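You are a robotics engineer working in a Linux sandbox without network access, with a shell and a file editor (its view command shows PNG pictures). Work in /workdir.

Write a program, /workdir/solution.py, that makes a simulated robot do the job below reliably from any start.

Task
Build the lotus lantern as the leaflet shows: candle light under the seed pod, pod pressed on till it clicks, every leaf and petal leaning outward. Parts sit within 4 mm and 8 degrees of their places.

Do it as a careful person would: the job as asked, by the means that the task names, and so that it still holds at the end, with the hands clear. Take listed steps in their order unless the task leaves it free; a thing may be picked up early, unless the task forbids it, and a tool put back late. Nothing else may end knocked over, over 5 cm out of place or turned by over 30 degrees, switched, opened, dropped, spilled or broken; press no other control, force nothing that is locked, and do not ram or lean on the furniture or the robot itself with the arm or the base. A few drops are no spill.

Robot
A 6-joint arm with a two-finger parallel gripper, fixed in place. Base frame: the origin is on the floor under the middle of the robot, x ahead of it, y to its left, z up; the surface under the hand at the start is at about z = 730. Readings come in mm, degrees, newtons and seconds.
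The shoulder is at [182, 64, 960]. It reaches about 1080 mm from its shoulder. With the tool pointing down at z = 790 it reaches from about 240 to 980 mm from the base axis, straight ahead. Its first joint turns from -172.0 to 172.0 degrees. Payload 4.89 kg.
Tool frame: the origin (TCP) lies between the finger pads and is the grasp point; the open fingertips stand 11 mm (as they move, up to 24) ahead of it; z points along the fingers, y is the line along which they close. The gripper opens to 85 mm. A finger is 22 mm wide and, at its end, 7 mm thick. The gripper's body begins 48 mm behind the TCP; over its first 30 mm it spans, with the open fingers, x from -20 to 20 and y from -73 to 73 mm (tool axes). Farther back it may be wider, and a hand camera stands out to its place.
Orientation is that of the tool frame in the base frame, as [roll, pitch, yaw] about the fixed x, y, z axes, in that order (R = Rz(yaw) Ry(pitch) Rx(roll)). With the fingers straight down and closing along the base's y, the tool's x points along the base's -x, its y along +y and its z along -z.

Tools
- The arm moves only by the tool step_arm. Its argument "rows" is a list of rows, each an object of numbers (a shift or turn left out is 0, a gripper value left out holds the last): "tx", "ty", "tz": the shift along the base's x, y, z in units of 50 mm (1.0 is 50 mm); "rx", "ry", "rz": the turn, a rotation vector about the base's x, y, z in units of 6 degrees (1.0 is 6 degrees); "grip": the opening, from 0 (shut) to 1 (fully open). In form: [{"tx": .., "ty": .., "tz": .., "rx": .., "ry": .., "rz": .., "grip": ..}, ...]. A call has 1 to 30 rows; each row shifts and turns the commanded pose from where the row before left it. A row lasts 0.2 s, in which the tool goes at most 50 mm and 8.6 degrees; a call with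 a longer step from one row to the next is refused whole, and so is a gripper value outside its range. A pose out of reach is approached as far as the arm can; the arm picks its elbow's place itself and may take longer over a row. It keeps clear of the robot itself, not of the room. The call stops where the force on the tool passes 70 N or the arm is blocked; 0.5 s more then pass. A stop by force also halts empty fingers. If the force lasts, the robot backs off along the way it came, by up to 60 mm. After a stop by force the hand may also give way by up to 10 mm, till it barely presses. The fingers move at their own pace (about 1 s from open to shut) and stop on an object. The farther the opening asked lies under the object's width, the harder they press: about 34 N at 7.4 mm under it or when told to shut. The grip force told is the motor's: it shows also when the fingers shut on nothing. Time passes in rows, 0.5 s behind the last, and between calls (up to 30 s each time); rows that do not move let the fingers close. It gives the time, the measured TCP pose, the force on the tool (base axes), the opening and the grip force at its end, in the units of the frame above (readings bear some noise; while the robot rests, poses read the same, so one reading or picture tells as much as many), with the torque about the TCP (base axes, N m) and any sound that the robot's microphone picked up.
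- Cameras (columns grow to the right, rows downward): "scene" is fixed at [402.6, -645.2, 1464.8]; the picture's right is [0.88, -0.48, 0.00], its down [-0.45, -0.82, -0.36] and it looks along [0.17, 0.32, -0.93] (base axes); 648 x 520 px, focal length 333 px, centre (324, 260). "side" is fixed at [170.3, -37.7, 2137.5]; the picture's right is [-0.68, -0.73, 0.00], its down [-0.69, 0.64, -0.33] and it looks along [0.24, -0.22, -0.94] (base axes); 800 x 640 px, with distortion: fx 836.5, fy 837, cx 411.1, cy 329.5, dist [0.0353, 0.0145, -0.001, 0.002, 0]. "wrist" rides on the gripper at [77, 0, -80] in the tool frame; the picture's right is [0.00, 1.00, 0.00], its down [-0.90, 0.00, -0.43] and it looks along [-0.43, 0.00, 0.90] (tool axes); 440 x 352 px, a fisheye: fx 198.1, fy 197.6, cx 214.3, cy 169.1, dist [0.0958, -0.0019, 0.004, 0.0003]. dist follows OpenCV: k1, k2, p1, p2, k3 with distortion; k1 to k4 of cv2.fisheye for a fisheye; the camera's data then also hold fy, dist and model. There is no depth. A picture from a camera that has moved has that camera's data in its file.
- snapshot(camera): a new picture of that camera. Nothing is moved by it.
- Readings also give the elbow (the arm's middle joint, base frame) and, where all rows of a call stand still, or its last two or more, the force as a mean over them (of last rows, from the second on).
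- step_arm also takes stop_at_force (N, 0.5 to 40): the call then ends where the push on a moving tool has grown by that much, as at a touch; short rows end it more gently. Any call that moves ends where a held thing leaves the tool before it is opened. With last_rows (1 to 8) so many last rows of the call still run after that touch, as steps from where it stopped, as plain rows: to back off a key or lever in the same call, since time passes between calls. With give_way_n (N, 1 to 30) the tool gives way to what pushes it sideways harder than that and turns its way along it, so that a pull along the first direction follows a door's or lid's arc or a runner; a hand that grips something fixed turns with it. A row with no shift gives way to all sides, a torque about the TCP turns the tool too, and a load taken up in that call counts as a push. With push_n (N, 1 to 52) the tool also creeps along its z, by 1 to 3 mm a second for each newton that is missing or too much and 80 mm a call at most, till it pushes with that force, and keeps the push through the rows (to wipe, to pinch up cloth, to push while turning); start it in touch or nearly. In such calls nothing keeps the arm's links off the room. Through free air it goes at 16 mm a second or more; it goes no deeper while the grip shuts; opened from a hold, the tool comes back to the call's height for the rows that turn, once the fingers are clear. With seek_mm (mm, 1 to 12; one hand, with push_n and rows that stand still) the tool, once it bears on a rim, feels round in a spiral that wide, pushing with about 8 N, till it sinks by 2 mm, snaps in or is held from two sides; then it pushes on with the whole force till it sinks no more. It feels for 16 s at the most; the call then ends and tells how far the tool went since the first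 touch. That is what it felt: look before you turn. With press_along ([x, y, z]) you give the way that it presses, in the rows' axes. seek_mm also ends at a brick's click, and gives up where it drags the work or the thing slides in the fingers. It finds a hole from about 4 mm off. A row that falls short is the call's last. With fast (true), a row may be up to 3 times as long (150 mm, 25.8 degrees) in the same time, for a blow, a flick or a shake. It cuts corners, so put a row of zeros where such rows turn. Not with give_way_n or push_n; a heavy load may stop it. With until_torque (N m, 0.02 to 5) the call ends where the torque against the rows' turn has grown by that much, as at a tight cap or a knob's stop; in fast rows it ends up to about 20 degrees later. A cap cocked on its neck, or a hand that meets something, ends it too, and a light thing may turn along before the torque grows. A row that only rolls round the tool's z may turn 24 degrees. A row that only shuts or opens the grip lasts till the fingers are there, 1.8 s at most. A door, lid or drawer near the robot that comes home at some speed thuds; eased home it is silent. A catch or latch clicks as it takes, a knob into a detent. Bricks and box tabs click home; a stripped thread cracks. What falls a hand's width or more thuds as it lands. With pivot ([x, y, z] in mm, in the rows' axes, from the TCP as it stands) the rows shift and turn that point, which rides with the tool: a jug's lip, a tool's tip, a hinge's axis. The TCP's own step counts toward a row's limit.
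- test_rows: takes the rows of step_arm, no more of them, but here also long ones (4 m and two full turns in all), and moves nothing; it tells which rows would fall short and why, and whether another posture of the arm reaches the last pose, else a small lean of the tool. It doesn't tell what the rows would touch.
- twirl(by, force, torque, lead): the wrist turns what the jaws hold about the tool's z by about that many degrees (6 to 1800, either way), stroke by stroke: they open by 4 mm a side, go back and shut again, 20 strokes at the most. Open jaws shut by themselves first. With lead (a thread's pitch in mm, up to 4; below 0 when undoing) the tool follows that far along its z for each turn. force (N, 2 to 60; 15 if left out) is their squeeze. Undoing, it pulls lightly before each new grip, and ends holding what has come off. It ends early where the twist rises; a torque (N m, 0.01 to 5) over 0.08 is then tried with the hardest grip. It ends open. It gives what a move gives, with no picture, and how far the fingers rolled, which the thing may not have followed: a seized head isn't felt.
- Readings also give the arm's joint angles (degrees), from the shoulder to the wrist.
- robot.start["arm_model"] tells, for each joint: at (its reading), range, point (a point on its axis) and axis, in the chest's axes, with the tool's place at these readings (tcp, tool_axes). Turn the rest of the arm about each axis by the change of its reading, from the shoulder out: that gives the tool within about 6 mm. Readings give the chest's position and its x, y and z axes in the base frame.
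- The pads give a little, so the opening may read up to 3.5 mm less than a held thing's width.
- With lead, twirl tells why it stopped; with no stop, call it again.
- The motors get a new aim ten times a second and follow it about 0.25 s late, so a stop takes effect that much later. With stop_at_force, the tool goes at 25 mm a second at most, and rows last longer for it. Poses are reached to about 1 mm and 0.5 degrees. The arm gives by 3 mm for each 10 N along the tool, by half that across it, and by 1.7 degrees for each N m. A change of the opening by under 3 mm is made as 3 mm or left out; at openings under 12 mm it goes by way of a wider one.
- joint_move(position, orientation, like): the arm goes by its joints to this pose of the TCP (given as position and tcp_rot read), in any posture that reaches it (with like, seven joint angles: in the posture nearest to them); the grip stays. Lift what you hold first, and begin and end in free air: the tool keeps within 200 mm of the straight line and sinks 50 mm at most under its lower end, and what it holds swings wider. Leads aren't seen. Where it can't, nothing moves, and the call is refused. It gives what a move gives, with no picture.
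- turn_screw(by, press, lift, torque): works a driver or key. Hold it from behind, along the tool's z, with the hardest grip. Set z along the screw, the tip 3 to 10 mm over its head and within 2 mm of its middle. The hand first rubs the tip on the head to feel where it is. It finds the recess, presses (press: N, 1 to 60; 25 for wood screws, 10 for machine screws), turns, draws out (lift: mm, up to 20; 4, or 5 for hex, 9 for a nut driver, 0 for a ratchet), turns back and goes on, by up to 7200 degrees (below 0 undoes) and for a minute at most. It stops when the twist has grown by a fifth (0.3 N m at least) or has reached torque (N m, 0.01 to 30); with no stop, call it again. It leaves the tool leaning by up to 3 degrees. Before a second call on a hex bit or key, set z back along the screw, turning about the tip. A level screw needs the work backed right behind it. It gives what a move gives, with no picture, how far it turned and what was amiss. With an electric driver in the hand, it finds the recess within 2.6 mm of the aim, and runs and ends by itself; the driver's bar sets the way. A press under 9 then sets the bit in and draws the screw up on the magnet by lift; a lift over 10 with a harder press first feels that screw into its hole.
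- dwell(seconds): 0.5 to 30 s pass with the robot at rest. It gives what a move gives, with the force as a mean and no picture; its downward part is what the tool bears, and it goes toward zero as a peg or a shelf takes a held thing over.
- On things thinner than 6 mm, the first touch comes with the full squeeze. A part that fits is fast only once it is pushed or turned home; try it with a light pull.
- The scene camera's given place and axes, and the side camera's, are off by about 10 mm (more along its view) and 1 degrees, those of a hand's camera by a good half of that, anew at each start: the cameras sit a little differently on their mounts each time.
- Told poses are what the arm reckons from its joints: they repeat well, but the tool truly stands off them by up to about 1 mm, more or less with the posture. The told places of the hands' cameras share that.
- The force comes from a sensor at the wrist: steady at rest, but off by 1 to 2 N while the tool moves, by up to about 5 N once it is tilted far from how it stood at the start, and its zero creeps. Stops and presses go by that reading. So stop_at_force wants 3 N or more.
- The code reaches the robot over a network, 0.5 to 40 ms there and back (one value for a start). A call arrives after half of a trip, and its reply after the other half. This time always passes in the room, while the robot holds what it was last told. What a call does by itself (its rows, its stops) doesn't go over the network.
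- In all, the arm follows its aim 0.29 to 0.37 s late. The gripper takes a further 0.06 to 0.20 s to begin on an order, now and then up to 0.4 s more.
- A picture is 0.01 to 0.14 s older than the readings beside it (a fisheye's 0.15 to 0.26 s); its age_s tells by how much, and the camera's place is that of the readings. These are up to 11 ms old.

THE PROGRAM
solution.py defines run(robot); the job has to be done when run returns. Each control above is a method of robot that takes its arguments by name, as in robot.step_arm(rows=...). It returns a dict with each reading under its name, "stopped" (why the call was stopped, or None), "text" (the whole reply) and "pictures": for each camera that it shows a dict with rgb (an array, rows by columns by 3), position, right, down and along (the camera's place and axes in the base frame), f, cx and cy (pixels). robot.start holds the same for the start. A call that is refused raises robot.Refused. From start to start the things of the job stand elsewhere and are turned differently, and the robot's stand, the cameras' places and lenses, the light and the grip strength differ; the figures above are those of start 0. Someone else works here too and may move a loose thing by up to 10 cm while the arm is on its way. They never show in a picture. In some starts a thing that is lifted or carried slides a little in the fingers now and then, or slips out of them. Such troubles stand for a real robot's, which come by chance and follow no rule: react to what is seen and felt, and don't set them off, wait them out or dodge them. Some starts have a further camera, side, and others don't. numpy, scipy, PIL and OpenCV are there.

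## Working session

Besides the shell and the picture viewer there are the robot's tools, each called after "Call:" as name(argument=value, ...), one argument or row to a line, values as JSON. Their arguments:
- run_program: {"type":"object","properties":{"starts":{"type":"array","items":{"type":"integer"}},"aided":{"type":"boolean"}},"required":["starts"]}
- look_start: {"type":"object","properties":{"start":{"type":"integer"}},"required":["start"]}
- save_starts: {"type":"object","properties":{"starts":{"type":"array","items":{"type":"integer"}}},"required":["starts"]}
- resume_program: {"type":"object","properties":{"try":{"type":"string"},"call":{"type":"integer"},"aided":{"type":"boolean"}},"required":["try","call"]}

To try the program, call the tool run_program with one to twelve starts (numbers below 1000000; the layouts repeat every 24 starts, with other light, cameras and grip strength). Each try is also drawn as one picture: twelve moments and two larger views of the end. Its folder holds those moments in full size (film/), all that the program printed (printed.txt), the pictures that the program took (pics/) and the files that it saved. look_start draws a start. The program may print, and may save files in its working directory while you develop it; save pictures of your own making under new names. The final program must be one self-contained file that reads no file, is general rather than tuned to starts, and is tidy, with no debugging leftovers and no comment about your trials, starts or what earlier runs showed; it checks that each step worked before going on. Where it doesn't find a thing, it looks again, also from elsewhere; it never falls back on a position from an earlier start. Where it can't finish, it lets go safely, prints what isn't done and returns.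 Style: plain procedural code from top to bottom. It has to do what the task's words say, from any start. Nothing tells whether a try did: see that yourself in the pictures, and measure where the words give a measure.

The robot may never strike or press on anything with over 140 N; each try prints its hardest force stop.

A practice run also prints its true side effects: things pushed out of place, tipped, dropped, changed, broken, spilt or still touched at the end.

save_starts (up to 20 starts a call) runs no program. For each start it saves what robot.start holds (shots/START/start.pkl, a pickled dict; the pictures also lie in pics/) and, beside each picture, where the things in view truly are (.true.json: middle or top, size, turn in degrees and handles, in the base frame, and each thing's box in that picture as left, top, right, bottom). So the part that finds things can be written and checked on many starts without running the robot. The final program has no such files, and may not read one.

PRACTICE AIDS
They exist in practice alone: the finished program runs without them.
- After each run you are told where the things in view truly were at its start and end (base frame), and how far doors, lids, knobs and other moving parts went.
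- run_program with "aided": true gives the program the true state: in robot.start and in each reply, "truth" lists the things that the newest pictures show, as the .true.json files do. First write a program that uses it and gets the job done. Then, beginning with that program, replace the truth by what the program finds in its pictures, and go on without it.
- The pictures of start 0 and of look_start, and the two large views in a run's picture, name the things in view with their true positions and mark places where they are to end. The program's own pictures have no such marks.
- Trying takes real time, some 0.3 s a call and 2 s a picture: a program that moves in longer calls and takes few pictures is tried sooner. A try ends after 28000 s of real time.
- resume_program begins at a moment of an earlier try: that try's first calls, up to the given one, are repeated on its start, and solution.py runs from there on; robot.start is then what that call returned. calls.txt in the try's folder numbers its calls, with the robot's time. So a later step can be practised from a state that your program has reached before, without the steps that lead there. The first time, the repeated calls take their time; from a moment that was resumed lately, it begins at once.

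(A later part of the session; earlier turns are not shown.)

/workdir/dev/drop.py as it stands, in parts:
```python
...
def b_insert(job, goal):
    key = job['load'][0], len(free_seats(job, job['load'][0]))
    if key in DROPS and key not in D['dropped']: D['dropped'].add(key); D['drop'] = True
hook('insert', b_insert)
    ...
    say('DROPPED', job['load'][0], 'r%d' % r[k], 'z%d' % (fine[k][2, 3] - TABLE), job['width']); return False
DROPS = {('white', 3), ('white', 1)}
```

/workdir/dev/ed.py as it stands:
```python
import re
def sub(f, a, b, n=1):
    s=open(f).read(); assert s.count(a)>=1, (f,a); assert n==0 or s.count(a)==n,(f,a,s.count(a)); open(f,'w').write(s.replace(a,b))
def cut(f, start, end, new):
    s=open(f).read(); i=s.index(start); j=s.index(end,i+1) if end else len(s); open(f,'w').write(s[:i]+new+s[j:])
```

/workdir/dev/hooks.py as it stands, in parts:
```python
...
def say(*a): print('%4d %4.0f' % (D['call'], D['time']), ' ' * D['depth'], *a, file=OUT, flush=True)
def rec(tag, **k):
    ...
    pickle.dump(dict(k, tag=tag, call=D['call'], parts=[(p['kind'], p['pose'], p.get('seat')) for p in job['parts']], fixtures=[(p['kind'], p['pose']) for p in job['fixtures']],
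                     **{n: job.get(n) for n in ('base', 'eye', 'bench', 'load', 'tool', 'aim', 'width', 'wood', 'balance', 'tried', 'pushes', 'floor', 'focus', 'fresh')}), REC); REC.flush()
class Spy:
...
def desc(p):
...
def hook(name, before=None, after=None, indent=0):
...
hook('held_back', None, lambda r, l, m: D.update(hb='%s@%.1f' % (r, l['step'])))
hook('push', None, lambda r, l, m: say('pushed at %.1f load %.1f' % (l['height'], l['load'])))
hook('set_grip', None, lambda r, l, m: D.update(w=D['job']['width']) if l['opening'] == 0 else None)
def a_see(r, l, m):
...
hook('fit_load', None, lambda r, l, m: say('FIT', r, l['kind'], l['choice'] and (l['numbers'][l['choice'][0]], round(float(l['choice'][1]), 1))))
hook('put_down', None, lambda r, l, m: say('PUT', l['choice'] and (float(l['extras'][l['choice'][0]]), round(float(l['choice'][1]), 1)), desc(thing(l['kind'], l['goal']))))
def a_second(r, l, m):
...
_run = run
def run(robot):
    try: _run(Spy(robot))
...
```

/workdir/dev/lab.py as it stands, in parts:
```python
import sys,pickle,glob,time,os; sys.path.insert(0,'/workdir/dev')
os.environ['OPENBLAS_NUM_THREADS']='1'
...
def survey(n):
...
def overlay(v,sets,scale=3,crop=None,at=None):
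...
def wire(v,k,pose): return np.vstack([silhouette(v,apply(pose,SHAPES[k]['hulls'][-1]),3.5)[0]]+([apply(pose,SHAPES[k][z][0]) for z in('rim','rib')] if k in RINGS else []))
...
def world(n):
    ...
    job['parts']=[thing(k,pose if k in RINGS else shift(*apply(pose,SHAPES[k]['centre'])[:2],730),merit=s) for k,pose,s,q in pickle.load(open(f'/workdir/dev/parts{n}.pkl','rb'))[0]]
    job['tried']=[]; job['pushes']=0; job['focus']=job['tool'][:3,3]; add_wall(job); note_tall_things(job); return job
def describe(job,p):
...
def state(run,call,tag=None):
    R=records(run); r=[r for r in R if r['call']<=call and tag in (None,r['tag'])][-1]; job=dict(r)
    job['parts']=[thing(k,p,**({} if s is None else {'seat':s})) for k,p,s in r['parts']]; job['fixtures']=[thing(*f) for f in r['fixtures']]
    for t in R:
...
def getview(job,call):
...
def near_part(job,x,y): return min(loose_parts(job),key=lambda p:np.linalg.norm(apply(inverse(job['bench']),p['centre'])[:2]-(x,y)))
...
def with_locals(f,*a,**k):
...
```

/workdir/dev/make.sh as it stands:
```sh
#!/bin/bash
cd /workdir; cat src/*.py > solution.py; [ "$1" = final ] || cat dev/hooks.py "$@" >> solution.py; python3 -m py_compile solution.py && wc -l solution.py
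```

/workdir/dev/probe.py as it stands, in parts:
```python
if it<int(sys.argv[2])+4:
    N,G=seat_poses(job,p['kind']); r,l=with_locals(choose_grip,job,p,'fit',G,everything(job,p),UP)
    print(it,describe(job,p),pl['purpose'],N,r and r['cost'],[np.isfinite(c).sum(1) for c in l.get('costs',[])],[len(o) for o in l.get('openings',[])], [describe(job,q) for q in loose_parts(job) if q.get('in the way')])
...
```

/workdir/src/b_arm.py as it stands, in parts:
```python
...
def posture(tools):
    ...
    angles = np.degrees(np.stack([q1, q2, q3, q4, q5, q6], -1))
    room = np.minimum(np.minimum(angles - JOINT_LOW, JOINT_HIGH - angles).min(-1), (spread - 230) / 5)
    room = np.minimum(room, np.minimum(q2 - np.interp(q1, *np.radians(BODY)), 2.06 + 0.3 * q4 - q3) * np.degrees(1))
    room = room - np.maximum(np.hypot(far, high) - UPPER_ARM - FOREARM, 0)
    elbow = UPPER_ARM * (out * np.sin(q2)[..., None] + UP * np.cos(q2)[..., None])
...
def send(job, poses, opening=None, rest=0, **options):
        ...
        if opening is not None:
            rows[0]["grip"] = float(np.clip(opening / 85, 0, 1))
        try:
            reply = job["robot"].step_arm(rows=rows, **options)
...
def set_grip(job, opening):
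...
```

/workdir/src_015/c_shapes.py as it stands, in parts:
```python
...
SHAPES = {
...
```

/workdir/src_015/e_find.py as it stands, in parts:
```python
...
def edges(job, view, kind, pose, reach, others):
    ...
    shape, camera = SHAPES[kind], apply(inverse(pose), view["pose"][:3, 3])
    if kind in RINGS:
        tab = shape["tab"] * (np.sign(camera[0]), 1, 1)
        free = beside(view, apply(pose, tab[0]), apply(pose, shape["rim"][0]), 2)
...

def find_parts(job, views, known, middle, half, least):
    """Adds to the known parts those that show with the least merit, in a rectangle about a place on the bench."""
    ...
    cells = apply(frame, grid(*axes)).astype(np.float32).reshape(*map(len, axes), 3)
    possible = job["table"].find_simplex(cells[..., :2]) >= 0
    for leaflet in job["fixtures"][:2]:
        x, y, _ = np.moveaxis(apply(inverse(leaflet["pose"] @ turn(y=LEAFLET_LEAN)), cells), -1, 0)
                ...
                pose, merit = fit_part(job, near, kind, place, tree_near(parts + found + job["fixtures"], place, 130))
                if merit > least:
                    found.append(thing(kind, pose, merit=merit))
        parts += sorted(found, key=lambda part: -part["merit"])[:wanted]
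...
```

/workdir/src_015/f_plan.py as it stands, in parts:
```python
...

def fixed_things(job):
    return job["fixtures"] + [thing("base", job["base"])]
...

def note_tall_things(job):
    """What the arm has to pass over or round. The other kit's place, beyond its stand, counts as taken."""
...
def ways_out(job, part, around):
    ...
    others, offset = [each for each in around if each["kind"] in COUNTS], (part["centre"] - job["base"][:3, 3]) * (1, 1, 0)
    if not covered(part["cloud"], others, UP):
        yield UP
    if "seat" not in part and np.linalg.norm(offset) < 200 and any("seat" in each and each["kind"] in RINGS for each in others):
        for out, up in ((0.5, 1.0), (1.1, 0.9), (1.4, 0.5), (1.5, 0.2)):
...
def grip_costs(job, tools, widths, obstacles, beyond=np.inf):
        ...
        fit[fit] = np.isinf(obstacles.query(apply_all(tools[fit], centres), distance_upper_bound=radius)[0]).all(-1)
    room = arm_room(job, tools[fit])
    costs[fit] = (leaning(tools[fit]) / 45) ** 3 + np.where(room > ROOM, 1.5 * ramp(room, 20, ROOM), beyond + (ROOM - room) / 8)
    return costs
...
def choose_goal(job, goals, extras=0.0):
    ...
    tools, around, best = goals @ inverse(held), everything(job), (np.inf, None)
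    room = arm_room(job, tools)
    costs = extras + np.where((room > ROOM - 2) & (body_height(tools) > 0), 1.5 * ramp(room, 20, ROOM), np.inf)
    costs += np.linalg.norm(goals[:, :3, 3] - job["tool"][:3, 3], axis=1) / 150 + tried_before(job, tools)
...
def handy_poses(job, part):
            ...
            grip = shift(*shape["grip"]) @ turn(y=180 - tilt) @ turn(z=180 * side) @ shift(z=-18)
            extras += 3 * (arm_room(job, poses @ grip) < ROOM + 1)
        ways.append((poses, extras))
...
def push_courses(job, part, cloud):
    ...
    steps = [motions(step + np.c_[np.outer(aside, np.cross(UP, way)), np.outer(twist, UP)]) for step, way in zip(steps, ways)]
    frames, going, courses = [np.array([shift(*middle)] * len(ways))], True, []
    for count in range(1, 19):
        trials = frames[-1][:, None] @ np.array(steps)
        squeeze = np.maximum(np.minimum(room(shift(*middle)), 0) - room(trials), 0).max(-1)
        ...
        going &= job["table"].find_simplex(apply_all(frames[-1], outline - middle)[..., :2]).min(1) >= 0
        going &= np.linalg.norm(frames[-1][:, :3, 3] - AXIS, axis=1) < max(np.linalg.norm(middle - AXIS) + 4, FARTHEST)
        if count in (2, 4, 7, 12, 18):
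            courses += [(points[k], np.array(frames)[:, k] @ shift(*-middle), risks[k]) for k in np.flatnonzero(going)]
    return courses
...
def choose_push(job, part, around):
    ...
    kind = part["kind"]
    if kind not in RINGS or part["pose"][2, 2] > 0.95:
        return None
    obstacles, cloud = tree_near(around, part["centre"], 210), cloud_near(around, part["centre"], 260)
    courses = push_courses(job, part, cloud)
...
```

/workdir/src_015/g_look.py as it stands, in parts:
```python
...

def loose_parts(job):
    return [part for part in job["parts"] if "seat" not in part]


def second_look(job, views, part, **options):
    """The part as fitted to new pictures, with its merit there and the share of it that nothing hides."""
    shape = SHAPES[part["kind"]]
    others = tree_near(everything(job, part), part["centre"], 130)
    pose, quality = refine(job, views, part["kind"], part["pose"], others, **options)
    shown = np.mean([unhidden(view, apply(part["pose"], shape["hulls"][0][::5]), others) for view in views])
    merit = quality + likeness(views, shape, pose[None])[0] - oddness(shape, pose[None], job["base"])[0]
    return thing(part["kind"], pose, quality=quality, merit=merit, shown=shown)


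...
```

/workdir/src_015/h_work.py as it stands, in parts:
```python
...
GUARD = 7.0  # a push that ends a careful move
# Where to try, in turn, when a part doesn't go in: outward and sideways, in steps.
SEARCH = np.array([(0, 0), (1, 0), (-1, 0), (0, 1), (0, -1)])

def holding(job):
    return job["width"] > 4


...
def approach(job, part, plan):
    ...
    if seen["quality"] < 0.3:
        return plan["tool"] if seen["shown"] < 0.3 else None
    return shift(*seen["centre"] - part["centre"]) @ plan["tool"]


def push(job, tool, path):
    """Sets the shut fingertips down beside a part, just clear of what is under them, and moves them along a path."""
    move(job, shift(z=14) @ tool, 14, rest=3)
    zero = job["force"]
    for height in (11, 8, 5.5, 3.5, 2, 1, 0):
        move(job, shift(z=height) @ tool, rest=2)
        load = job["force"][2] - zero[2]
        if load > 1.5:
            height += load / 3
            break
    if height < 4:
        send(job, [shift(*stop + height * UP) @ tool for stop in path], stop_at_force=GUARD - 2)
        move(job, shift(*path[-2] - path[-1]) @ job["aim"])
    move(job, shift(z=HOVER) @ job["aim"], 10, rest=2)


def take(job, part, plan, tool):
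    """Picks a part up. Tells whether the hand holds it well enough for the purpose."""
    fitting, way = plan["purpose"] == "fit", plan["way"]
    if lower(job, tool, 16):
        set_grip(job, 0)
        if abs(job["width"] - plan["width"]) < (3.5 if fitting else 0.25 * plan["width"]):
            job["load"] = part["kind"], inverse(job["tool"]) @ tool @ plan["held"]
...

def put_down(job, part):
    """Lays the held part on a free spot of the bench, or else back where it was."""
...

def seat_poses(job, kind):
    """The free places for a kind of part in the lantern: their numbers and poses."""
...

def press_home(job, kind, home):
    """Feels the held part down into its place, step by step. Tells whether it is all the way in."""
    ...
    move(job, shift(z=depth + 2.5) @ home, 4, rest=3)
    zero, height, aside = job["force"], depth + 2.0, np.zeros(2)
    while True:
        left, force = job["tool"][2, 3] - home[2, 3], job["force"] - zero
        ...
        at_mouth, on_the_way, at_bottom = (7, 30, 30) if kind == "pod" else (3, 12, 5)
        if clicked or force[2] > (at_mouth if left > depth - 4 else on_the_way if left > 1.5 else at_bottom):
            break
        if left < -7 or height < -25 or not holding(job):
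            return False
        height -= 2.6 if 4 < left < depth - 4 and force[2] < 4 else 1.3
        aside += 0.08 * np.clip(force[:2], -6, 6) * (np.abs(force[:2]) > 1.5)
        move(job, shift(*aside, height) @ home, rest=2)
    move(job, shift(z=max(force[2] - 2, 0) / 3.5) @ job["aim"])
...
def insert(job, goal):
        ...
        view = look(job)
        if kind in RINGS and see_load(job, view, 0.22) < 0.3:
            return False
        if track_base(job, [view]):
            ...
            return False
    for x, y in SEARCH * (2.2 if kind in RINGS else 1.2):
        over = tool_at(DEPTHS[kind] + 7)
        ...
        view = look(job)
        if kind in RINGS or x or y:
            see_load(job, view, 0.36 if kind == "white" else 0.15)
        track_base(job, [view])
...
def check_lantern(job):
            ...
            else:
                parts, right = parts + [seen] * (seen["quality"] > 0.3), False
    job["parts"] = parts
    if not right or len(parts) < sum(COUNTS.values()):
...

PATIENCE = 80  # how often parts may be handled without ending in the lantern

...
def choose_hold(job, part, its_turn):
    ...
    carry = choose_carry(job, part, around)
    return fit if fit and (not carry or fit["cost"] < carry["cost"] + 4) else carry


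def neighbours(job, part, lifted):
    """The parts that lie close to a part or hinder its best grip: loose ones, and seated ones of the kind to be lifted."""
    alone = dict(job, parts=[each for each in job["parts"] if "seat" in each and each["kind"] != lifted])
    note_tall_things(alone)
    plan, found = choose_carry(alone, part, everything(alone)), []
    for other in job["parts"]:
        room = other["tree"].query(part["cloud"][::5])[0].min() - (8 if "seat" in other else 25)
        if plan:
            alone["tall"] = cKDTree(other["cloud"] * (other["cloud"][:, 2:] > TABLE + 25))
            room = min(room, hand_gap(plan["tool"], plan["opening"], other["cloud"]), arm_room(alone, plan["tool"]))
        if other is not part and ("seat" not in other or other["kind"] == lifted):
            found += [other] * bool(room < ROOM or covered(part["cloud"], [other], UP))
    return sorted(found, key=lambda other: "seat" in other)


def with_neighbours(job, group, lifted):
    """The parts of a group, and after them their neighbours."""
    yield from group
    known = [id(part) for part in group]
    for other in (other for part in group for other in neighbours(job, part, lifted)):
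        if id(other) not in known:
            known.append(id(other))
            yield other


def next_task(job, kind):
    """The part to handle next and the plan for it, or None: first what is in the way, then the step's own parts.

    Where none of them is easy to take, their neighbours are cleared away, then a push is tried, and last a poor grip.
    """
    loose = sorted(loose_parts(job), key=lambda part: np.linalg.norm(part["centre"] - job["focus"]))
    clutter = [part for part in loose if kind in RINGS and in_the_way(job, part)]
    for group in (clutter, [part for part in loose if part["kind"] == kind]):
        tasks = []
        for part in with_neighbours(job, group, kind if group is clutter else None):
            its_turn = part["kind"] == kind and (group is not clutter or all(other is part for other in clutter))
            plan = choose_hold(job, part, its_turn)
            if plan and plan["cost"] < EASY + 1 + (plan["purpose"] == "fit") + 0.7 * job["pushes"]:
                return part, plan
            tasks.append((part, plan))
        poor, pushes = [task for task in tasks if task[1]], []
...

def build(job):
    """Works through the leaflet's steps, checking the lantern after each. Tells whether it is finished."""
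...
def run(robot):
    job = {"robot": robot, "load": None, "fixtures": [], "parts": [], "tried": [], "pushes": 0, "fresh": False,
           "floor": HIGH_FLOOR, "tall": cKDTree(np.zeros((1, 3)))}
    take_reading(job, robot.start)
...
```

```bash
cd /workdir; cat > /tmp/p2.py <<'EOF'
import sys; sys.path.insert(0,'/workdir/dev')
from ed import *
B,E,F,G,H=['/workdir/src/%s.py'%n for n in ('b_arm','e_find','f_plan','g_look','h_work')]
cut(B,'    room = np.minimum(np.minimum(angles - JOINT_LOW','    room = room - np.maximum(np.hypot','''    room = np.minimum.reduce([np.minimum(angles - JOINT_LOW, JOINT_HIGH - angles).min(-1), (spread - 230) / 5,
                              angles[..., 1] - np.interp(angles[..., 0], *BODY), 118 + np.degrees(0.3 * q4 - q3)])
''')
# --- false finds
sub(E,'''def find_parts(job, views, known, middle, half, least):''','''def by_a_leaflet(job, point):
    """Whether a point is on or beside a leaflet, whose edges and drawings can pass for a white petal."""
    spots = [apply(inverse(leaflet["pose"]), point) for leaflet in job["fixtures"][:2]]
    return any(x > -20 and abs(y) < LEAFLET_HALF_WIDTH + 25 for x, y, _ in spots)


def find_parts(job, views, known, middle, half, least):''')
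sub(E,'''    possible = job["table"].find_simplex(cells[..., :2]) >= 0
''','''    possible = (job["table"].find_simplex(cells[..., :2]) >= 0) & (np.linalg.norm(cells[..., :2] - AXIS[:2], axis=-1) > 220)
''')
sub(E,'''                if merit > least:
''','''                if merit > (SURE if kind == "white" and by_a_leaflet(job, apply(pose, SHAPES[kind]["centre"])) else least):
''')
# --- reach
sub(F,'''def fixed_things(job):''','''def reach_room(job, tools):
    """The arm's room at tool poses that it comes to from above."""
    return np.minimum(arm_room(job, tools), posture(shift(z=HOVER) @ tools)[1] + ROOM - 2)


def fixed_things(job):''')
sub(F,'''    room = arm_room(job, tools[fit])
''','''    room = reach_room(job, tools[fit])
''')
sub(F,'''    room = arm_room(job, tools)
    costs = extras''','''    room = reach_room(job, tools)
    costs = extras''')
sub(F,'extras += 3 * (arm_room(job, poses @ grip) < ROOM + 1)','extras += 3 * (reach_room(job, poses @ grip) < ROOM + 1)')
# --- pushes
sub(F,'''        going &= np.linalg.norm(frames[-1][:, :3, 3] - AXIS, axis=1) < max(np.linalg.norm(middle - AXIS) + 4, FARTHEST)
''','''        going &= np.linalg.norm(frames[-1][:, :3, 3] - AXIS, axis=1) < max(np.linalg.norm(middle - AXIS) + 4, FARTHEST)
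        going &= np.linalg.norm(frames[-1][:, :3, 3] - base, axis=1) > min(np.linalg.norm(middle - base) - 2, berth)
''')
sub(F,'''    frames, going, courses = [np.array([shift(*middle)] * len(ways))], True, []
''','''    frames, going, courses = [np.array([shift(*middle)] * len(ways))], True, []
    base, berth = job["base"][:3, 3], 190 if seated_petals(job) else 0
''')
sub(F,'''    if kind not in RINGS or part["pose"][2, 2] > 0.95:
        return None
''','''    if kind not in RINGS or part["pose"][2, 2] > 0.95 or any(spacing(part, other) < 6 for other in seated_petals(job)):
        return None
''')
sub(F,'''def note_tall_things(job):''','''def loose_parts(job):
    return [part for part in job["parts"] if "seat" not in part]


def seated_petals(job):
    return [part for part in job["parts"] if "seat" in part and part["kind"] in RINGS]


def spacing(part, other):
    return other["tree"].query(part["cloud"][::3])[0].min()


def note_tall_things(job):''')
sub(G,'''def loose_parts(job):
    return [part for part in job["parts"] if "seat" not in part]


''','')
sub(F,'''np.linalg.norm(offset) < 200 and any("seat" in each and each["kind"] in RINGS for each in others):''','''np.linalg.norm(offset) < 200 and seated_petals(job):''')
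sub(F,'''    if not covered(part["cloud"], others, UP):
        yield UP''','''    if not covered(part["cloud"], [each for each in others if "seat" in each or "seat" not in part], UP):
        yield UP''')
# --- handling
sub(H,'''    return job["width"] > 4
''','''    return job["width"] > job["opening"] + 3
''')
sub(B,'''            rows[0]["grip"] = float(np.clip(opening / 85, 0, 1))
''','''            job["opening"] = float(np.clip(opening, 0, 85))
            rows[0]["grip"] = job["opening"] / 85
''')
sub(H,'''        set_grip(job, 0)
        if abs(job["width"] - plan["width"]) < (3.5 if fitting else 0.25 * plan["width"]):''','''        set_grip(job, plan["width"] - SQUEEZE)
        if holding(job) and abs(job["width"] - plan["width"]) < (3.5 if fitting else 0.25 * plan["width"]):''')
cut(H,'# Where to try, in turn','def holding','''SQUEEZE = 15.0  # how far under a part's width the fingers are told to shut
# Where to try, in turn, when a petal doesn't go in: outward and sideways.
SEARCH = ((0, 0), (2.2, 0), (-2.2, 0), (0, 2.2), (0, -2.2))


''')
cut(H,'def push(job, tool, path):','def take(','''def push(job, tool, path):
    """Sets the shut fingertips down beside a petal and moves them along a path, until they meet something heavier."""
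    move(job, shift(z=14) @ tool, 14, rest=3)
    zero = job["force"]
    for height in (11, 8, 5.5, 3.5, 2, 1, 0):
        move(job, shift(z=height) @ tool, rest=2)
        load = job["force"][2] - zero[2]
        if load > 1.5:
            height += load / 3
            break
    if height < 4:
        for last, stop in zip(path, path[1:]):
            move(job, shift(*stop + height * UP) @ tool, 6, rest=2)
            if np.linalg.norm((job["force"] - zero)[:2]) > 1.6:
                break
        move(job, shift(*last - stop) @ job["aim"])
    move(job, shift(z=HOVER) @ job["aim"], 10, rest=2)


''')
cut(H,'def put_down(job, part):','def seat_poses(','''def choose_rest(job, part):
    """Where to lay the held part, and the opening to let it go: on a free spot of the bench, or else back where it was."""
    for goals, extras in handy_poses(job, part):
        choice = choose_goal(job, goals, extras)
        if choice:
            return goals[choice[0]], choice[1]
    return part["pose"], job["width"] + 10


def put_down(job, part):
    """Lays the held part down. Where the arm doesn't get to the chosen spot, it tries another."""
    for _ in range(3):
        goal, opening = choose_rest(job, part)
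        there = travel(job, shift(z=HOVER) @ goal @ inverse(job["load"][1]))
        if there or not holding(job):
            break
        job["tried"].append(goal @ inverse(job["load"][1]))
    if holding(job):
        known, cloud = there and see_load(job, look(job), 0.15) > 0.4, SHAPES[part["kind"]]["cloud"]
        lowest = np.vstack([apply(job["aim"] @ job["load"][1], cloud), finger_ends(job["aim"], np.array(job["width"]))])[:, 2].min()
        lower(job, shift(z=apply(goal, cloud)[:, 2].min() + 1.5 - lowest) @ job["aim"], 10 if known else np.inf)
    if holding(job):
        job["parts"].append(thing(part["kind"], job["tool"] @ job["load"][1]))
        note_tall_things(job)
    let_go(job, opening)


''')
sub(H,'''def press_home(job, kind, home):''','''def tap_around(job, zero):
    """Taps a round part on the rim that it rests on, in a widening spiral. Tells whether it sank in."""
    start = shift(z=(job["force"][2] - zero[2] - 5) / 3.3) @ job["aim"]
    for count in range(1, 50):
        spot = shift(*apply(turn(z=137.5 * count), (0.42 * np.sqrt(count), 0, 0))) @ start
        if not send(job, [shift(z=3.5) @ job["aim"], shift(z=3.5) @ spot, shift(z=2.5) @ spot, spot], rest=3):
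            break
        if job["force"][2] - zero[2] < 1.5:
            return True
    return False


def press_home(job, kind, home):''')
sub(H,'''        if clicked or force[2] > (at_mouth if left > depth - 4 else on_the_way if left > 1.5 else at_bottom):
            break
''','''        if kind not in RINGS and abs(left - depth) < 3 and force[2] > at_mouth and not tapped:
            tapped = True
            if not tap_around(job, zero):
                return False
            *aside, height = (job["aim"] - home)[:3, 3]
        elif clicked or force[2] > (at_mouth if left > depth - 4 else on_the_way if left > 1.5 else at_bottom):
            break
''')
sub(H,'''    zero, height, aside = job["force"], depth + 2.0, np.zeros(2)
''','''    zero, height, aside, tapped = job["force"], depth + 2.0, np.zeros(2), False
''')
sub(H,'''        aside += 0.08 * np.clip(force[:2], -6, 6) * (np.abs(force[:2]) > 1.5)
''','''        aside = aside + 0.08 * np.clip(force[:2], -6, 6) * (np.abs(force[:2]) > 1.5)
''')
sub(H,'''        if kind in RINGS and see_load(job, view, 0.22) < 0.3:
''','''        if see_load(job, view, 0.22) < 0.3 and kind in RINGS:
''')
sub(H,'''    for x, y in SEARCH * (2.2 if kind in RINGS else 1.2):''','''    for x, y in SEARCH if kind in RINGS else SEARCH[:1]:''')
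sub(H,'''        if kind in RINGS or x or y:
''','''        if kind in RINGS:
''')
sub(H,'''                parts, right = parts + [seen] * (seen["quality"] > 0.3), False
''','''                right = False
                if seen["quality"] > 0.3:
                    parts.append(seen)
''')
sub(H,'''        return plan["tool"] if seen["shown"] < 0.3 else None
''','''        return plan["tool"] if seen["shown"] < 0.3 and part.get("merit", SURE) >= SURE else None
''')
sub(H,'''fit["cost"] < carry["cost"] + 4) else carry''','''fit["cost"] < max(carry["cost"] + 4, EASY + 1.5)) else carry''')
cut(H,'def neighbours(job, part, lifted):','def run(robot):','''def neighbours(job, part, lifted):
    """The parts that lie close to a part or hinder its best grip: loose ones, and seated ones of the kinds to be lifted."""
    alone = dict(job, parts=[each for each in job["parts"] if "seat" in each and each["kind"] not in lifted])
    note_tall_things(alone)
    plan, found = choose_carry(alone, part, everything(alone, part)), []
    for other in job["parts"]:
        if other is part or ("seat" in other and other["kind"] not in lifted):
            continue
        room = spacing(part, other) - (8 if "seat" in other else 25)
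        if plan:
            alone["tall"] = cKDTree(other["cloud"] * (other["cloud"][:, 2:] > TABLE + 25))
            room = min(room, hand_gap(plan["tool"], plan["opening"], other["cloud"]), arm_room(alone, plan["tool"]))
        if room < ROOM or covered(part["cloud"], [other], UP):
            found.append(other)
    return sorted(found, key=lambda other: "seat" in other)


def with_neighbours(job, group, lifted):
    """The parts of a group, and after them their neighbours."""
    yield from group
    known = [id(part) for part in group]
    for other in (other for part in group for other in neighbours(job, part, lifted)):
        if id(other) not in known:
            known.append(id(other))
            yield other


def make_do(job, tasks):
    """The best of parts and plans when none is easy: a push that helps, else the least poor grip, else any push. Or None."""
    poor, pushes = [task for task in tasks if task[1]], []
    for part, _ in tasks:
        plan = choose_push(job, part, everything(job, part))
        if plan and plan["gain"] > 0.3:
            return part, plan
        if plan:
            pushes.append((part, plan))
    return min(poor, key=lambda task: task[1]["cost"], default=max(pushes, key=lambda task: task[1]["gain"], default=None))


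def open_lantern(job, point):
    """The petal to take out of the lantern to get at a point, with its plan: of the ring fitted last, and near it. Or None."""
    for part in sorted(seated_petals(job), key=lambda part: (RINGS[part["kind"]][1], np.linalg.norm(part["centre"] - point))):
        plan = choose_carry(job, part, everything(job, part))
        if plan:
            return part, plan
    return None


def next_task(job, kind):
    """The part to handle next and the plan for it, or None: first what is in the way, then the step's own parts.

    Where none of them is easy to take, their neighbours are cleared away. What is caught in the lantern is dug out.
    """
    loose = sorted(loose_parts(job), key=lambda part: np.linalg.norm(part["centre"] - job["focus"]))
    clutter = [part for part in loose if kind in RINGS and in_the_way(job, part)]
    clutter += [part for part in seated_petals(job) if kind in RINGS and RINGS[part["kind"]][1] < RINGS[kind][1]]
    for group in (clutter, [part for part in loose if part["kind"] == kind]):
        tasks = []
        for part in with_neighbours(job, group, [kind] if group is clutter else []):
            its_turn = part["kind"] == kind and (group is not clutter or all(other is part for other in clutter))
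            plan = choose_hold(job, part, its_turn)
            if plan and plan["cost"] < EASY + 1 + (plan["purpose"] == "fit") + 0.7 * job["pushes"]:
                return part, plan
            tasks.append((part, plan))
        task = make_do(job, tasks)
        if group is clutter and seated_petals(job) and (not task or job["misses"] >= 3):
            caught = [part for part in group if any("seat" in other for other in neighbours(job, part, RINGS))]
            task = caught and open_lantern(job, caught[0]["centre"]) or task
        if task and (group is not clutter or task[1]["purpose"] != "push" or job["pushes"] < 8):
            return task
        for part in group:
            part["in the way"] = False
    return None


def do_task(job, part, plan):
    """Carries a plan out; unless the part went into the lantern, looks where it ended."""
    centre, pushing = SHAPES[part["kind"]]["centre"], plan["purpose"] == "push"
    tool, place = approach(job, part, plan), part["centre"]
    taken = tool is not None and not pushing and take(job, part, plan, tool)
    job["pushes"] = job["pushes"] + 1 if pushing else 0
    job["misses"] = 0 if taken and "seat" not in part else job["misses"] + 1
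    if tool is not None and pushing:
        push(job, tool, plan["path"])
        job["tried"].append(part["pose"])
        place = apply(plan["end"], centre)
    elif taken:
        if plan["purpose"] == "carry":
            put_down(job, part)
        elif fit_load(job, part):
            return
        place = apply(job["tool"] @ plan["held"], centre)
        place[2] = TABLE + (60 if np.linalg.norm(place[:2] - job["base"][:2, 3]) < 120 else 10)
    job["tried"].append(plan["tool"])
    inspect(job, place)
    if np.linalg.norm(place - job["base"][:3, 3]) < 200 and len(job["parts"]) < sum(COUNTS.values()):
        job["lost"] = place
    if (taken and plan["purpose"] == "fit") or any(spacing(part, other) < 6 for other in seated_petals(job)) or "seat" in part:
        check_lantern(job)


def build(job):
    """Works through the leaflet's steps, checking the lantern after each. Tells whether it is finished."""
    checked, surveys, total = [], 0, sum(COUNTS.values())
    expected = total
    for _ in range(300):
        checked = [kind for kind in checked if not free_seats(job, kind)]
        kind = next((kind for kind in COUNTS if kind not in checked), None)
        if kind is None or len(job["tried"]) > PATIENCE or surveys > 9:
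            return kind is None
        if not free_seats(job, kind):
            if check_lantern(job):
                checked.append(kind)
            continue
        task = next_task(job, kind) if len(job["parts"]) >= expected else None
        if task is None:
            surveys += 1
            survey(job, 60 * (surveys % 3))
            if len(job["parts"]) == expected < total and "lost" in job:
                search_lantern(job, job["lost"])
        expected = len(job["parts"])
        if task and job["fresh"] and np.linalg.norm(task[0]["centre"] - job["focus"]) < 60:
            job["fresh"] = False
            do_task(job, *task)
        elif task:
            inspect(job, task[0]["centre"])
    return False


''')
sub(H,'''def build(job):''','''def search_lantern(job, point):
    """Takes petals out of the lantern until a part shows that was lost near a point and is nowhere on the bench."""
    count = len(job["parts"])
    while len(job["parts"]) == count and len(job["tried"]) < PATIENCE and (task := open_lantern(job, point)):
        do_task(job, *task)
    del job["lost"]


def build(job):''')
sub(H,'''"tried": [], "pushes": 0, "fresh": False,
           "floor"''','''"tried": [], "pushes": 0, "misses": 0,
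           "fresh": False, "opening": 85.0, "floor"''')
sub(H,'PATIENCE = 80','PATIENCE = 100')
K='/workdir/dev/hooks.py'
sub(K,"""hook('put_down', None, lambda r, l, m: say('PUT', l['choice'] and (float(l['extras'][l['choice'][0]]), round(float(l['choice'][1]), 1)), desc(thing(l['kind'], l['goal']))))""","""hook('choose_rest', None, lambda r, l, m: say('PUT', l['choice'] and (float(l['extras'][l['choice'][0]]), round(float(l['choice'][1]), 1)), desc(thing(l['part']['kind'], r[0]))))
hook('tap_around', None, lambda r, l, m: say('TAP', r, l['count'], (l['spot'] - l['start'])[:3, 3] @ l['start'][:3, :3]))
hook('open_lantern', None, lambda r, l, m: say('OPEN', r and desc(r[0])))
hook('search_lantern', lambda job, p: say('SEARCH LANTERN'))""")
sub(K,"""if l['opening'] == 0 else None)""","""if not D.get('w') else None)""")
sub(K,"""say('pushed at %.1f load %.1f' % (l['height'], l['load']))""","""say('pushed at %.1f load %.1f went %.0f of %.0f' % (l['height'], l['load'], np.linalg.norm(l.get('stop', 0)), np.linalg.norm(l['path'][-1])))""")
sub(K,"'tried', 'pushes',","'tried', 'pushes', 'misses', 'opening',")
sub('/workdir/dev/lab.py',"job['pushes']=0;","job['pushes']=job['misses']=0;")
sub('/workdir/dev/lab.py',"job=dict(r)\n","job={'misses':0}|dict(r)\n")
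EOF
python3 /tmp/p2.py; grep -n "\] \* (\|\] \* bool\|) \* (not\|) \* bool\| \* (kind" src/*.py | cut -c1-170; cat dev/t20.py
```

```text
src/d_vision.py:33:    normals = along[:, ::-1] * (1, -1)
src/d_vision.py:146:    for reach in (10.0,) * bool(guesses) + (2.5, 2.5, 2.5, 1.5, 1.5, 1.5):
src/e_find.py:185:        tab = shape["tab"] * (np.sign(camera[0]), 1, 1)
src/e_find.py:321:        hints = without(views, parts + job["fixtures"][:2] * (kind == "white"), kind)
src/f_plan.py:21:            normals = unit(np.roll(outline, -1, 0) - outline)[:, ::-1] * (-1, 1)
src/f_plan.py:91:    return [thing(kind, job["base"] @ seat(kind, number) @ turn(y=SAG * (kind in RINGS)), seat=number)
src/f_plan.py:204:    return np.linalg.norm((tools - tool)[..., :3, :] * (40, 40, 40, 1), axis=(-1, -2))
src/f_plan.py:356:    points, _, outward = np.hstack([shape["rim"][:, 2::4], shape["tab"][:, [1, 4, 7, 10, 13]] * (-1, 1, 1)])
src/f_plan.py:357:    points, outward = np.vstack([points, shape["rim"][0, -1] * (1, 0, 1)]), np.vstack([outward, shape["rib"][1, -1]])
src/f_plan.py:363:                   for slant in (0, -20, 20) + (-40, 40) * bool(out[2] < -0.99)]
src/g_look.py:269:    blind = np.r_[unit(pivot - job["eye"][:3, 3]), 0, 0, 0] * (kind == "white")
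src/h_work.py:277:            alone["tall"] = cKDTree(other["cloud"] * (other["cloud"][:, 2:] > TABLE + 25))
from lab import *
# dry run of the task order: every plan is taken to work
def settle(job,k,pose):
    c=apply(pose,SHAPES[k]['centre']); g=about(c,turn(z=heading(c-pose[:3,3])))@resting_poses(k,[np.r_[c[:2],TABLE]],SHAPES[k]['rest'])[0]
    return g if tree_near(everything(job),c,150).query(apply(g,SHAPES[k]['cloud']))[0].min()>4 else pose
for n in eval(sys.argv[1]):
    job=world(n); s=[]; t=time.time(); job['load']=None
    for it in range(70):
        steps=[k for k in COUNTS if free_seats(job,k)]
        if not steps: break
        task=next_task(job,steps[0])
        if not task: s.append('STUCK '+str([describe(job,p) for p in loose_parts(job) if p['kind']==steps[0]])); break
        p,pl=task
        if len(sys.argv)>2 and it>=int(sys.argv[2]): exec(open('dev/probe.py').read())
        job['parts']=[q for q in job['parts'] if q is not p]; note_tall_things(job); k=p['kind']
        job['pushes']=(job['pushes']+1)*(pl['purpose']=='push')
        if pl['purpose']=='push': job['parts'].append(thing(k,settle(job,k,pl['end']))); job['tried']+=[pl['tool'],p['pose']]; s.append(k[:2]+'PUSH%d'%len(pl['path']))
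        else:
            job['load']=(k,pl['held']); job['tool']=pl['tool']; job['width']=pl['width']
            if pl['purpose']=='fit':
                N,G=seat_poses(job,k); c=choose_goal(job,G,2-2*(G[:,:3,0]@unit((job['base'][:3,3]-AXIS)*(1,1,0)))**4); job['parts']+=lantern(job,[(k,N[c[0]])]); s.append('.' if pl['cost']<6 else '.%.0f'%pl['cost'])
            else:
                for G,e in handy_poses(job,p):
                    c=choose_goal(job,G,e)
                    if c: break
                g=G[c[0]]
                if k in RINGS and g[2,:3]@SHAPES[k]['rest'][2,:3]<.98: g=resting_poses(k,[np.r_[apply(g,SHAPES[k]['centre'])[:2],TABLE]],SHAPES[k]['rest'])[c[0]%12]
                job['parts'].append(thing(k,g)); job['tried'].append(pl['tool']); s.append(k[:2]+'%.0f'%pl['cost'])
            job['load']=None
        job['focus']=job['parts'][-1]['centre'] if pl['purpose']!='fit' else p['centre']; note_tall_things(job)
    print(n,'t%d'%(time.time()-t),' '.join(s),flush=True)
```

```bash
cd /workdir; cat > /tmp/p3.py <<'EOF'
import sys; sys.path.insert(0,'/workdir/dev')
from ed import *
B,E,F,G,H=['/workdir/src/%s.py'%n for n in ('b_arm','e_find','f_plan','g_look','h_work')]
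sub(H,'''    if np.linalg.norm(place - job["base"][:3, 3]) < 200 and len(job["parts"]) < sum(COUNTS.values()):
        job["lost"] = place
    if (taken and plan["purpose"] == "fit") or any(spacing(part, other) < 6 for other in seated_petals(job)) or "seat" in part:
        check_lantern(job)
''','''    if (taken and plan["purpose"] == "fit") or "seat" in part or on_lantern(job, part):
        check_lantern(job)
    if len(job["parts"]) < count and np.linalg.norm(place - job["base"][:3, 3]) < 220:
        job["lost"] = place
''')
sub(H,'''    centre, pushing = SHAPES[part["kind"]]["centre"], plan["purpose"] == "push"
''','''    centre, pushing, count = SHAPES[part["kind"]]["centre"], plan["purpose"] == "push", len(job["parts"])
''')
sub(H,'''    del job["lost"]
''','')
sub(H,'search_lantern(job, job["lost"])','search_lantern(job, job.pop("lost"))')
sub(H,'''        if plan:
            return part, plan
    return None


def next_task''','''        if plan and plan["cost"] < 2 * EASY:
            return part, plan
    return None


def next_task''')
sub(F,'any(spacing(part, other) < 6 for other in seated_petals(job)):','on_lantern(job, part):')
sub(F,'''def note_tall_things(job):''','''def on_lantern(job, part):
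    return any(spacing(part, other) < 6 for other in seated_petals(job))


def note_tall_things(job):''')
EOF
python3 /tmp/p3.py; cd dev; (python3 t20.py "range(0,24,2)" > /tmp/dry_a.txt 2>&1 &) ; python3 t20.py "range(1,24,2)" > /tmp/dry_b.txt 2>&1; cat /tmp/dry_a.txt /tmp/dry_b.txt
```

```text
0 t15 . . pi3 pi4 whPUSH8 wh5 wh2 . . . . . . . . . . . . . . . wh4 . .6 wh5 .
2 t28 . . pi1 pi1 wh2 gr3 pi1 wh2 whPUSH19 . . . . . . pi2 . . . pi5 . . pi5 . . wh1 . . .6 wh2 . .
4 t31 . . pi2 gr4 . . . gr4 . . . . . . . . pi2 . wh2 . wh1 wh1 . . wh1 . wh2 . whPUSH19 wh2 .
6 t32 . . pi4 pi1 wh2 wh2 wh1 whPUSH13 wh5 . . . wh1 . . . . . . . . . . . . . . .
8 t25 . . wh2 wh2 wh4 gr1 gr5 . . . . . pi2 . . pi4 . . pi3 . . . .7 wh4 . . . . .
10 t24 . . wh3 wh3 gr4 gr5 wh2 pi4 piPUSH19 pi3 . . . . . . pi2 . . pi1 . . . pi3 . wh5 . . wh2 . . wh2 . .
12 t32 . . pi3 pi1 wh2 wh2 wh2 wh2 piPUSH8 pi3 whPUSH19 whPUSH13 wh4 . gr3 .6 . . . . . . . pi4 . . . . . . . . wh3 .
14 t21 . . pi3 pi4 wh2 wh5 pi1 . . . gr4 . . . . pi3 . . . . . .8 wh3 . . . wh2 . .
16 t66 . . wh2 gr4 whPUSH8 wh2 whPUSH13 wh1 whPUSH13 . . . . . . . . . . . pi1 . . . . wh2 . wh2 . whPUSH19 wh1 .
18 t25 . . wh3 wh2 wh2 gr2 gr6 whPUSH13 wh2 . . gr1 . gr3 . . . . . pi4 . . . . . . . . . wh2 .
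1 t27 . . pi2 wh1 wh2 wh2 piPUSH8 pi3 . . . wh1 . . . pi2 . . . pi2 . pi5 . . . . . . . wh3 .
3 t26 . . wh2 wh2 wh5 gr6 pi2 piPUSH13 . gr1 . . . . . . . . . . . . . . . .7 .
5 t27 . . pi1 pi1 whPUSH13 gr1 . . gr1 . wh2 grPUSH13 . . . pi5 . . . . . . wh5 . wh2 . wh2 . . . wh2 .
7 t34 . . pi1 pi1 wh5 wh3 wh2 gr2 pi2 piPUSH5 gr8 piPUSH13 pi1 . . . . . . . pi2 . . . pi1 . pi1 . . . . wh2 . . wh2 .
9 t21 . . wh2 wh2 gr4 wh4 pi2 piPUSH8 pi2 . . gr1 . gr5 . . . . . pi2 . . pi4 . . wh1 . . . . . STUCK []
11 t22 . . pi1 wh4 pi1 wh3 wh2 . . . gr2 . pi3 . . . . pi2 . pi3 . . . wh2 . . . wh2 . . .
13 t23 . . pi2 wh2 wh2 pi6 gr4 wh5 piPUSH19 pi1 . gr4 . . . . . . pi2 . . pi2 . pi1 . .7 . . . . . wh2 .
15 t22 . . pi4 wh2 wh2 pi1 gr4 . . . . . . . . pi4 . . . pi1 . wh5 . wh2 . . wh3 . . wh1 .
17 t39 . . pi2 wh2 wh1 pi5 pi1 whPUSH3 whPUSH3 wh7 . . . . . . . . pi2 . . . pi1 . wh2 . . . . wh2 . wh2 .
19 t47 . . pi5 wh2 wh2 wh2 grPUSH19 gr6 whPUSH8 whPUSH3 whPUSH13 wh2 . . . . . . . . . pi3 . . . wh5 . . . . . .
21 t33 . . pi6 wh1 wh5 wh3 wh2 wh3 gr6 piPUSH5 pi3 . . . . . . pi2 . . . . pi7 . piPUSH19 . wh2 . . . . . .
23 t20 . . pi2 pi1 wh6 gr6 gr3 . . . . . . . . . pi4 . . pi1 . wh2 . . wh4 . . wh1 . wh6 .
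```

```bash
cd /workdir; cat /tmp/dry_a.txt | tail -2; cat > dev/t59.py <<'EOF'
from lab import *
for run,c in (('015_start274',1098),('015_start277',1307),('015_start279',1729)):
    job=state(run,c,'task'); job['load']=None; job['pushes']=0; s=[]; t=time.time()
    for it in range(16):
        k=next(k for k in COUNTS if free_seats(job,k)); task=next_task(job,k)
        if not task: s.append('none'); break
        p,pl=task; s.append('%s%s:%s%.0f'%(p['kind'][:2],p.get('seat','L'),pl['purpose'],pl.get('cost',0)))
        job['tried'].append(pl['tool']); job['misses']+=1
        if 'seat' in p:
            job['parts']=[q for q in job['parts'] if q is not p]; job['parts'].append(thing(p['kind'],handy_poses(job,p)[0][0][0])); note_tall_things(job)
        elif pl['purpose']!='push' and pl['cost']<7: break
    print(run,c,'t%d'%(time.time()-t),s,flush=True)
EOF
python3 dev/t59.py; cat > /tmp/p4.py <<'EOF'
import sys; sys.path.insert(0,'/workdir/dev')
from ed import *
sub('/workdir/dev/drop.py',"    if key in DROPS and","    chance = np.random.default_rng(int(abs(job['eye'][0, 3]) * 1e4)); DROPS = {('white', int(chance.integers(1, 4))), (('pink', int(chance.integers(1, 6))), ('green', int(chance.integers(1, 3))))[int(chance.random() < .25)]}\n    if key in DROPS and")
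sub('/workdir/dev/drop.py',"DROPS = {('white', 3), ('white', 1)}","")
sub('/workdir/dev/drop.py',"3400","3700")
EOF
python3 /tmp/p4.py; dev/make.sh dev/drop.py; python3 -m pyflakes solution.py 2>&1 | head
```

```text
18 t25 . . wh3 wh2 wh2 gr2 gr6 whPUSH13 wh2 . . gr1 . gr3 . . . . . pi4 . . . . . . . . . wh2 .
20 t42 . . pi2 wh2 gr1 pi1 pi3 pi6 pi1 piPUSH19 whPUSH8 whPUSH8 wh8 . . . . . . . . . pi2 . pi3 . . wh2 . . wh2 . . wh5 . .6
015_start274 1098 t114 ['wh1:carry3', 'wh5:carry3', 'pi5:carry7', 'pi2:carry7', 'pi3:carry8', 'pi6:carry6', 'pi1:carry6', 'pi7:carry4', 'pi0:carry2', 'gr1:carry1', 'gr3:carry1', 'gr0:carry1', 'grL:fit1']
015_start277 1307 t178 ['whL:push0', 'whL:push0', 'whL:push0', 'wh3:carry3', 'wh5:carry3', 'wh1:carry3', 'pi5:carry7', 'pi6:carry7', 'pi4:carry6', 'pi7:carry4', 'pi3:carry8', 'pi0:carry6', 'pi2:carry7', 'pi1:carry1', 'gr2:carry1', 'whL:push0']
015_start279 1729 t11 ['none']
2181 solution.py
python3.13: No module named pyflakes
```

```bash
cd /workdir; cat > dev/t60.py <<'EOF'
from lab import *
ims=[]
for run,c in (('015_start274',1098),('015_start277',1307),('015_start279',1729)):
    job=state(run,c,'task'); job['load']=None; p=near_part(job,*apply(inverse(job['bench']),thing(*job['part'])['centre'])[:2])
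    print(run,describe(job,p),'in way',in_the_way(job,p),[(k,free_seats(job,k)) for k in COUNTS if free_seats(job,k)],[(o['kind'],o.get('seat'),round(spacing(p,o)),covered(p['cloud'],[o],UP)) for o in job['parts'] if o is not p and spacing(p,o)<10])
    for q in sorted(seated_petals(job),key=lambda q:spacing(p,q))[:3]:
        pl=choose_carry(job,q,everything(job,q)); p2=choose_carry(job,q,[e for e in everything(job,q) if e is not p]); print('  ',q['kind'],q['seat'],len(list(ways_out(job,q,everything(job,q)))),pl and pl['cost'],p2 and p2['cost'])
    C=[r['call'] for r in job['R'] if r['tag']=='look' and r['call']<=c][-3:]
    ims.append(np.hstack([overlay(v,[(wire(v,p['kind'],p['pose']),(0,0,255))],3,(400,330)) for v in (getview(job,k) for k in C)]))
cv2.imwrite('/workdir/v/a.png',np.vstack(ims)[...,::-1])
EOF
python3 dev/t60.py
```

```text
015_start274 white(-57,18,z64 r643 roll36) in way True [('white', [0, 2, 3, 4])] [('pink', 4, 2, False), ('pink', 5, 5, False), ('pink', 3, 1, False)]
   pink 3 1 None None
   pink 4 1 None 6.125425838911435
   pink 5 1 6.800142081405391 6.800142081405391
015_start277 white(-72,-96,z24 r661 roll35) in way True [('white', [0, 2, 4])] [('green', 2, 7, True)]
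   green 2 0 None None
   pink 5 0 None None
   pink 4 0 None None
015_start279 white(-32,62,z84 r579 roll42) in way True [('white', [2])] [('pink', 2, 3, False), ('pink', 3, 8, False)]
   pink 2 0 None None
   pink 3 1 None 8.377846197015769
   white 1 1 None None
```

View /workdir/v/a.png

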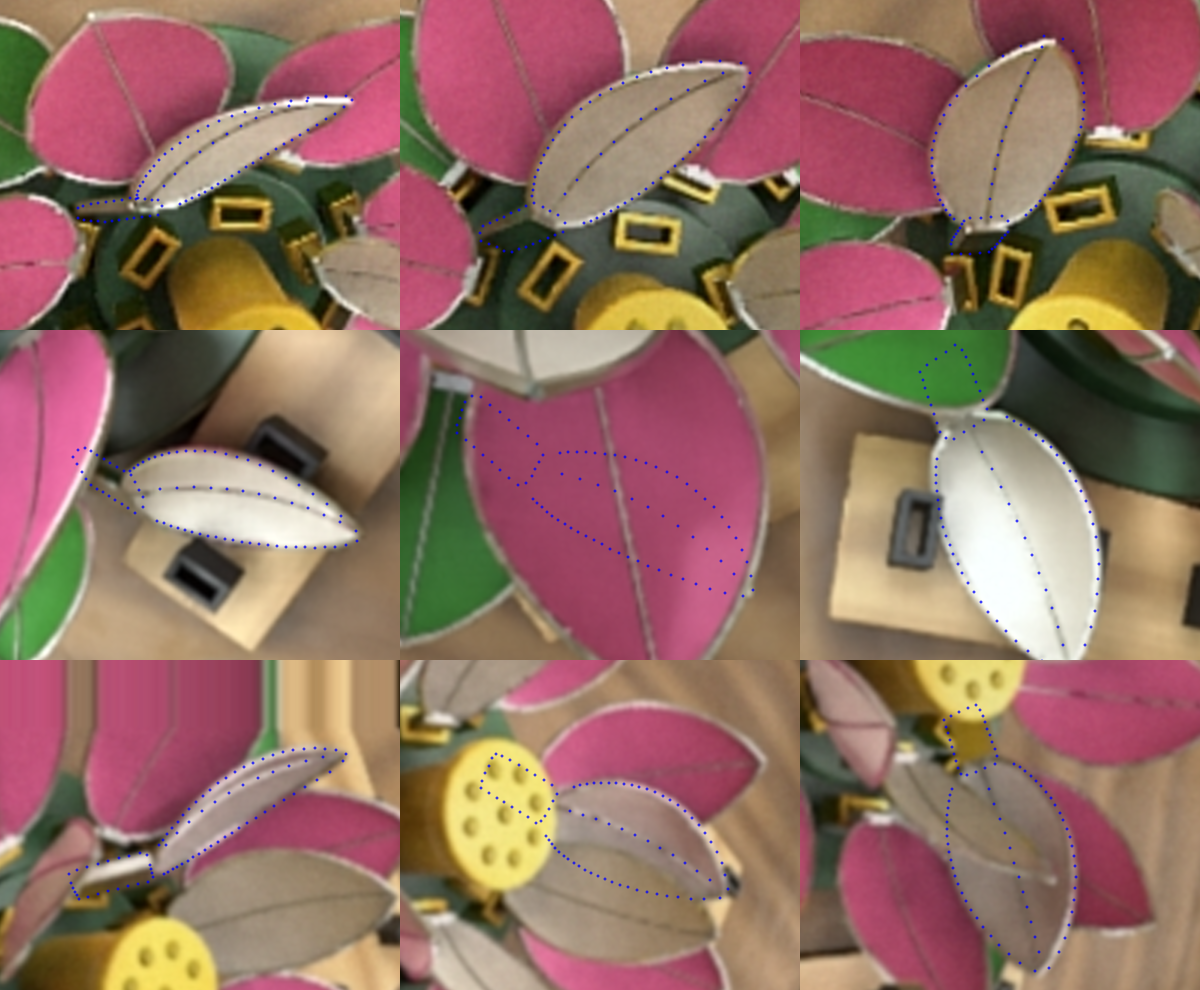

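```bash
cd /workdir; cat > dev/t61.py <<'EOF'
from lab import *
def f(pl): return pl and '%.1f(t%d)'%(pl['cost'],np.degrees(np.arctan2(inverse(pl['held'])[0,2],-inverse(pl['held'])[2,2])))
job=state('015_start279',1729,'task'); job['load']=None
print([(q['seat'],f(choose_carry(job,q,everything(job,q)))) for q in seated_petals(job) if q['kind']=='white'])
for n in (0,1,2,5):
    job=world(n); job['load']=None
    for kinds in (['candle','pod','green','pink','white'],['candle','pod','green','pink']):
        job['parts']=lantern(job,[(k,i) for k in kinds for i in range(COUNTS[k])]); note_tall_things(job)
        print(n,[f(choose_carry(job,q,everything(job,q))) for q in seated_petals(job) if q['kind']==kinds[-1]],flush=True)
EOF
python3 dev/t61.py
```

```text
[(5, None), (3, None), (1, None), (4, None), (0, None)]
0 [None, None, None, None, None, None]
0 ['6.1(t4)', '6.1(t4)', '6.1(t4)', '8.4(t20)', '6.1(t4)', '6.1(t4)', '6.1(t4)', '6.4(t11)']
1 [None, None, None, None, None, None]
1 ['6.1(t4)', '6.1(t4)', '6.1(t4)', '8.4(t20)', '6.1(t4)', '6.1(t4)', '6.1(t4)', '6.4(t11)']
2 [None, None, None, None, None, None]
2 ['6.4(t11)', '6.1(t4)', '6.1(t4)', '8.4(t20)', '6.1(t4)', '6.1(t4)', '6.1(t4)', '6.4(t11)']
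5 [None, None, None, None, None, None]
5 ['6.1(t4)', '6.1(t4)', '6.1(t4)', '7.1(t4)', '6.1(t4)', '6.1(t4)', '6.1(t4)', '6.4(t11)']
```

```bash
cd /workdir; cat > dev/t62.py <<'EOF'
from lab import *
def f(pl): return pl and '%.1f(t%d)'%(pl['cost'],np.degrees(np.arctan2(inverse(pl['held'])[0,2],-inverse(pl['held'])[2,2])))
job=world(0); job['load']=None
job['parts']=lantern(job,[(k,i) for k in COUNTS for i in range(COUNTS[k])]); note_tall_things(job)
for q in job['parts'][-3:]:
    A=everything(job,q); print('ways',len(list(ways_out(job,q,A))),'rest',q['pose'][2,:3]@SHAPES['white']['rest'][2,:3])
    G=handy_poses(job,q)[0][0]
    for purpose in ('carry','fit'):
        r,l=with_locals(choose_grip,job,q,purpose,G,A,UP); print(purpose,f(r),len(l['usable']),[len(o) for o in l.get('openings',[])])
    g,w,p=GRIPS['white']['fit']; 
    for pose in (q['pose'],q['pose']@turn(y=-SAG)):
        T=pose@g; c=grip_costs(job,T,w,tree_near(A,q['centre'],160)); I=np.flatnonzero(np.isfinite(c)); cl=cloud_near(A,q['centre'],210)
        R=np.array([hand_room(T[i],w[i],apply(pose,SHAPES['white']['cloud']),cl)[0] for i in I]); print(len(I),np.sort(R)[::-1][:8])
EOF
python3 dev/t62.py
```

```text
ways 1 rest 0.3584072372042854
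carry None 1000 [2, 0]
fit None 1000 [5, 0]
3302 [4.39 4.39 4.35 4.35 4.35 4.35 4.35 4.35]
3208 [3.26 3.26 3.26 3.26 3.26 3.26 3.09 3.09]
ways 1 rest 0.3584945819915743
carry None 1000 [2, 0]
fit None 1000 [6, 0]
3312 [4.39 4.39 4.38 4.38 4.35 4.35 4.35 4.35]
3334 [3.43 3.43 3.43 3.43 3.32 3.32 3.32 3.32]
ways 1 rest 0.35845529087741757
carry None 1000 [6, 0]
fit None 1000 [6, 0]
2081 [4.39 4.39 4.35 4.35 4.35 4.35 4.35 4.35]
2116 [3.26 3.26 3.26 3.26 3.26 3.26 3.09 3.09]
```

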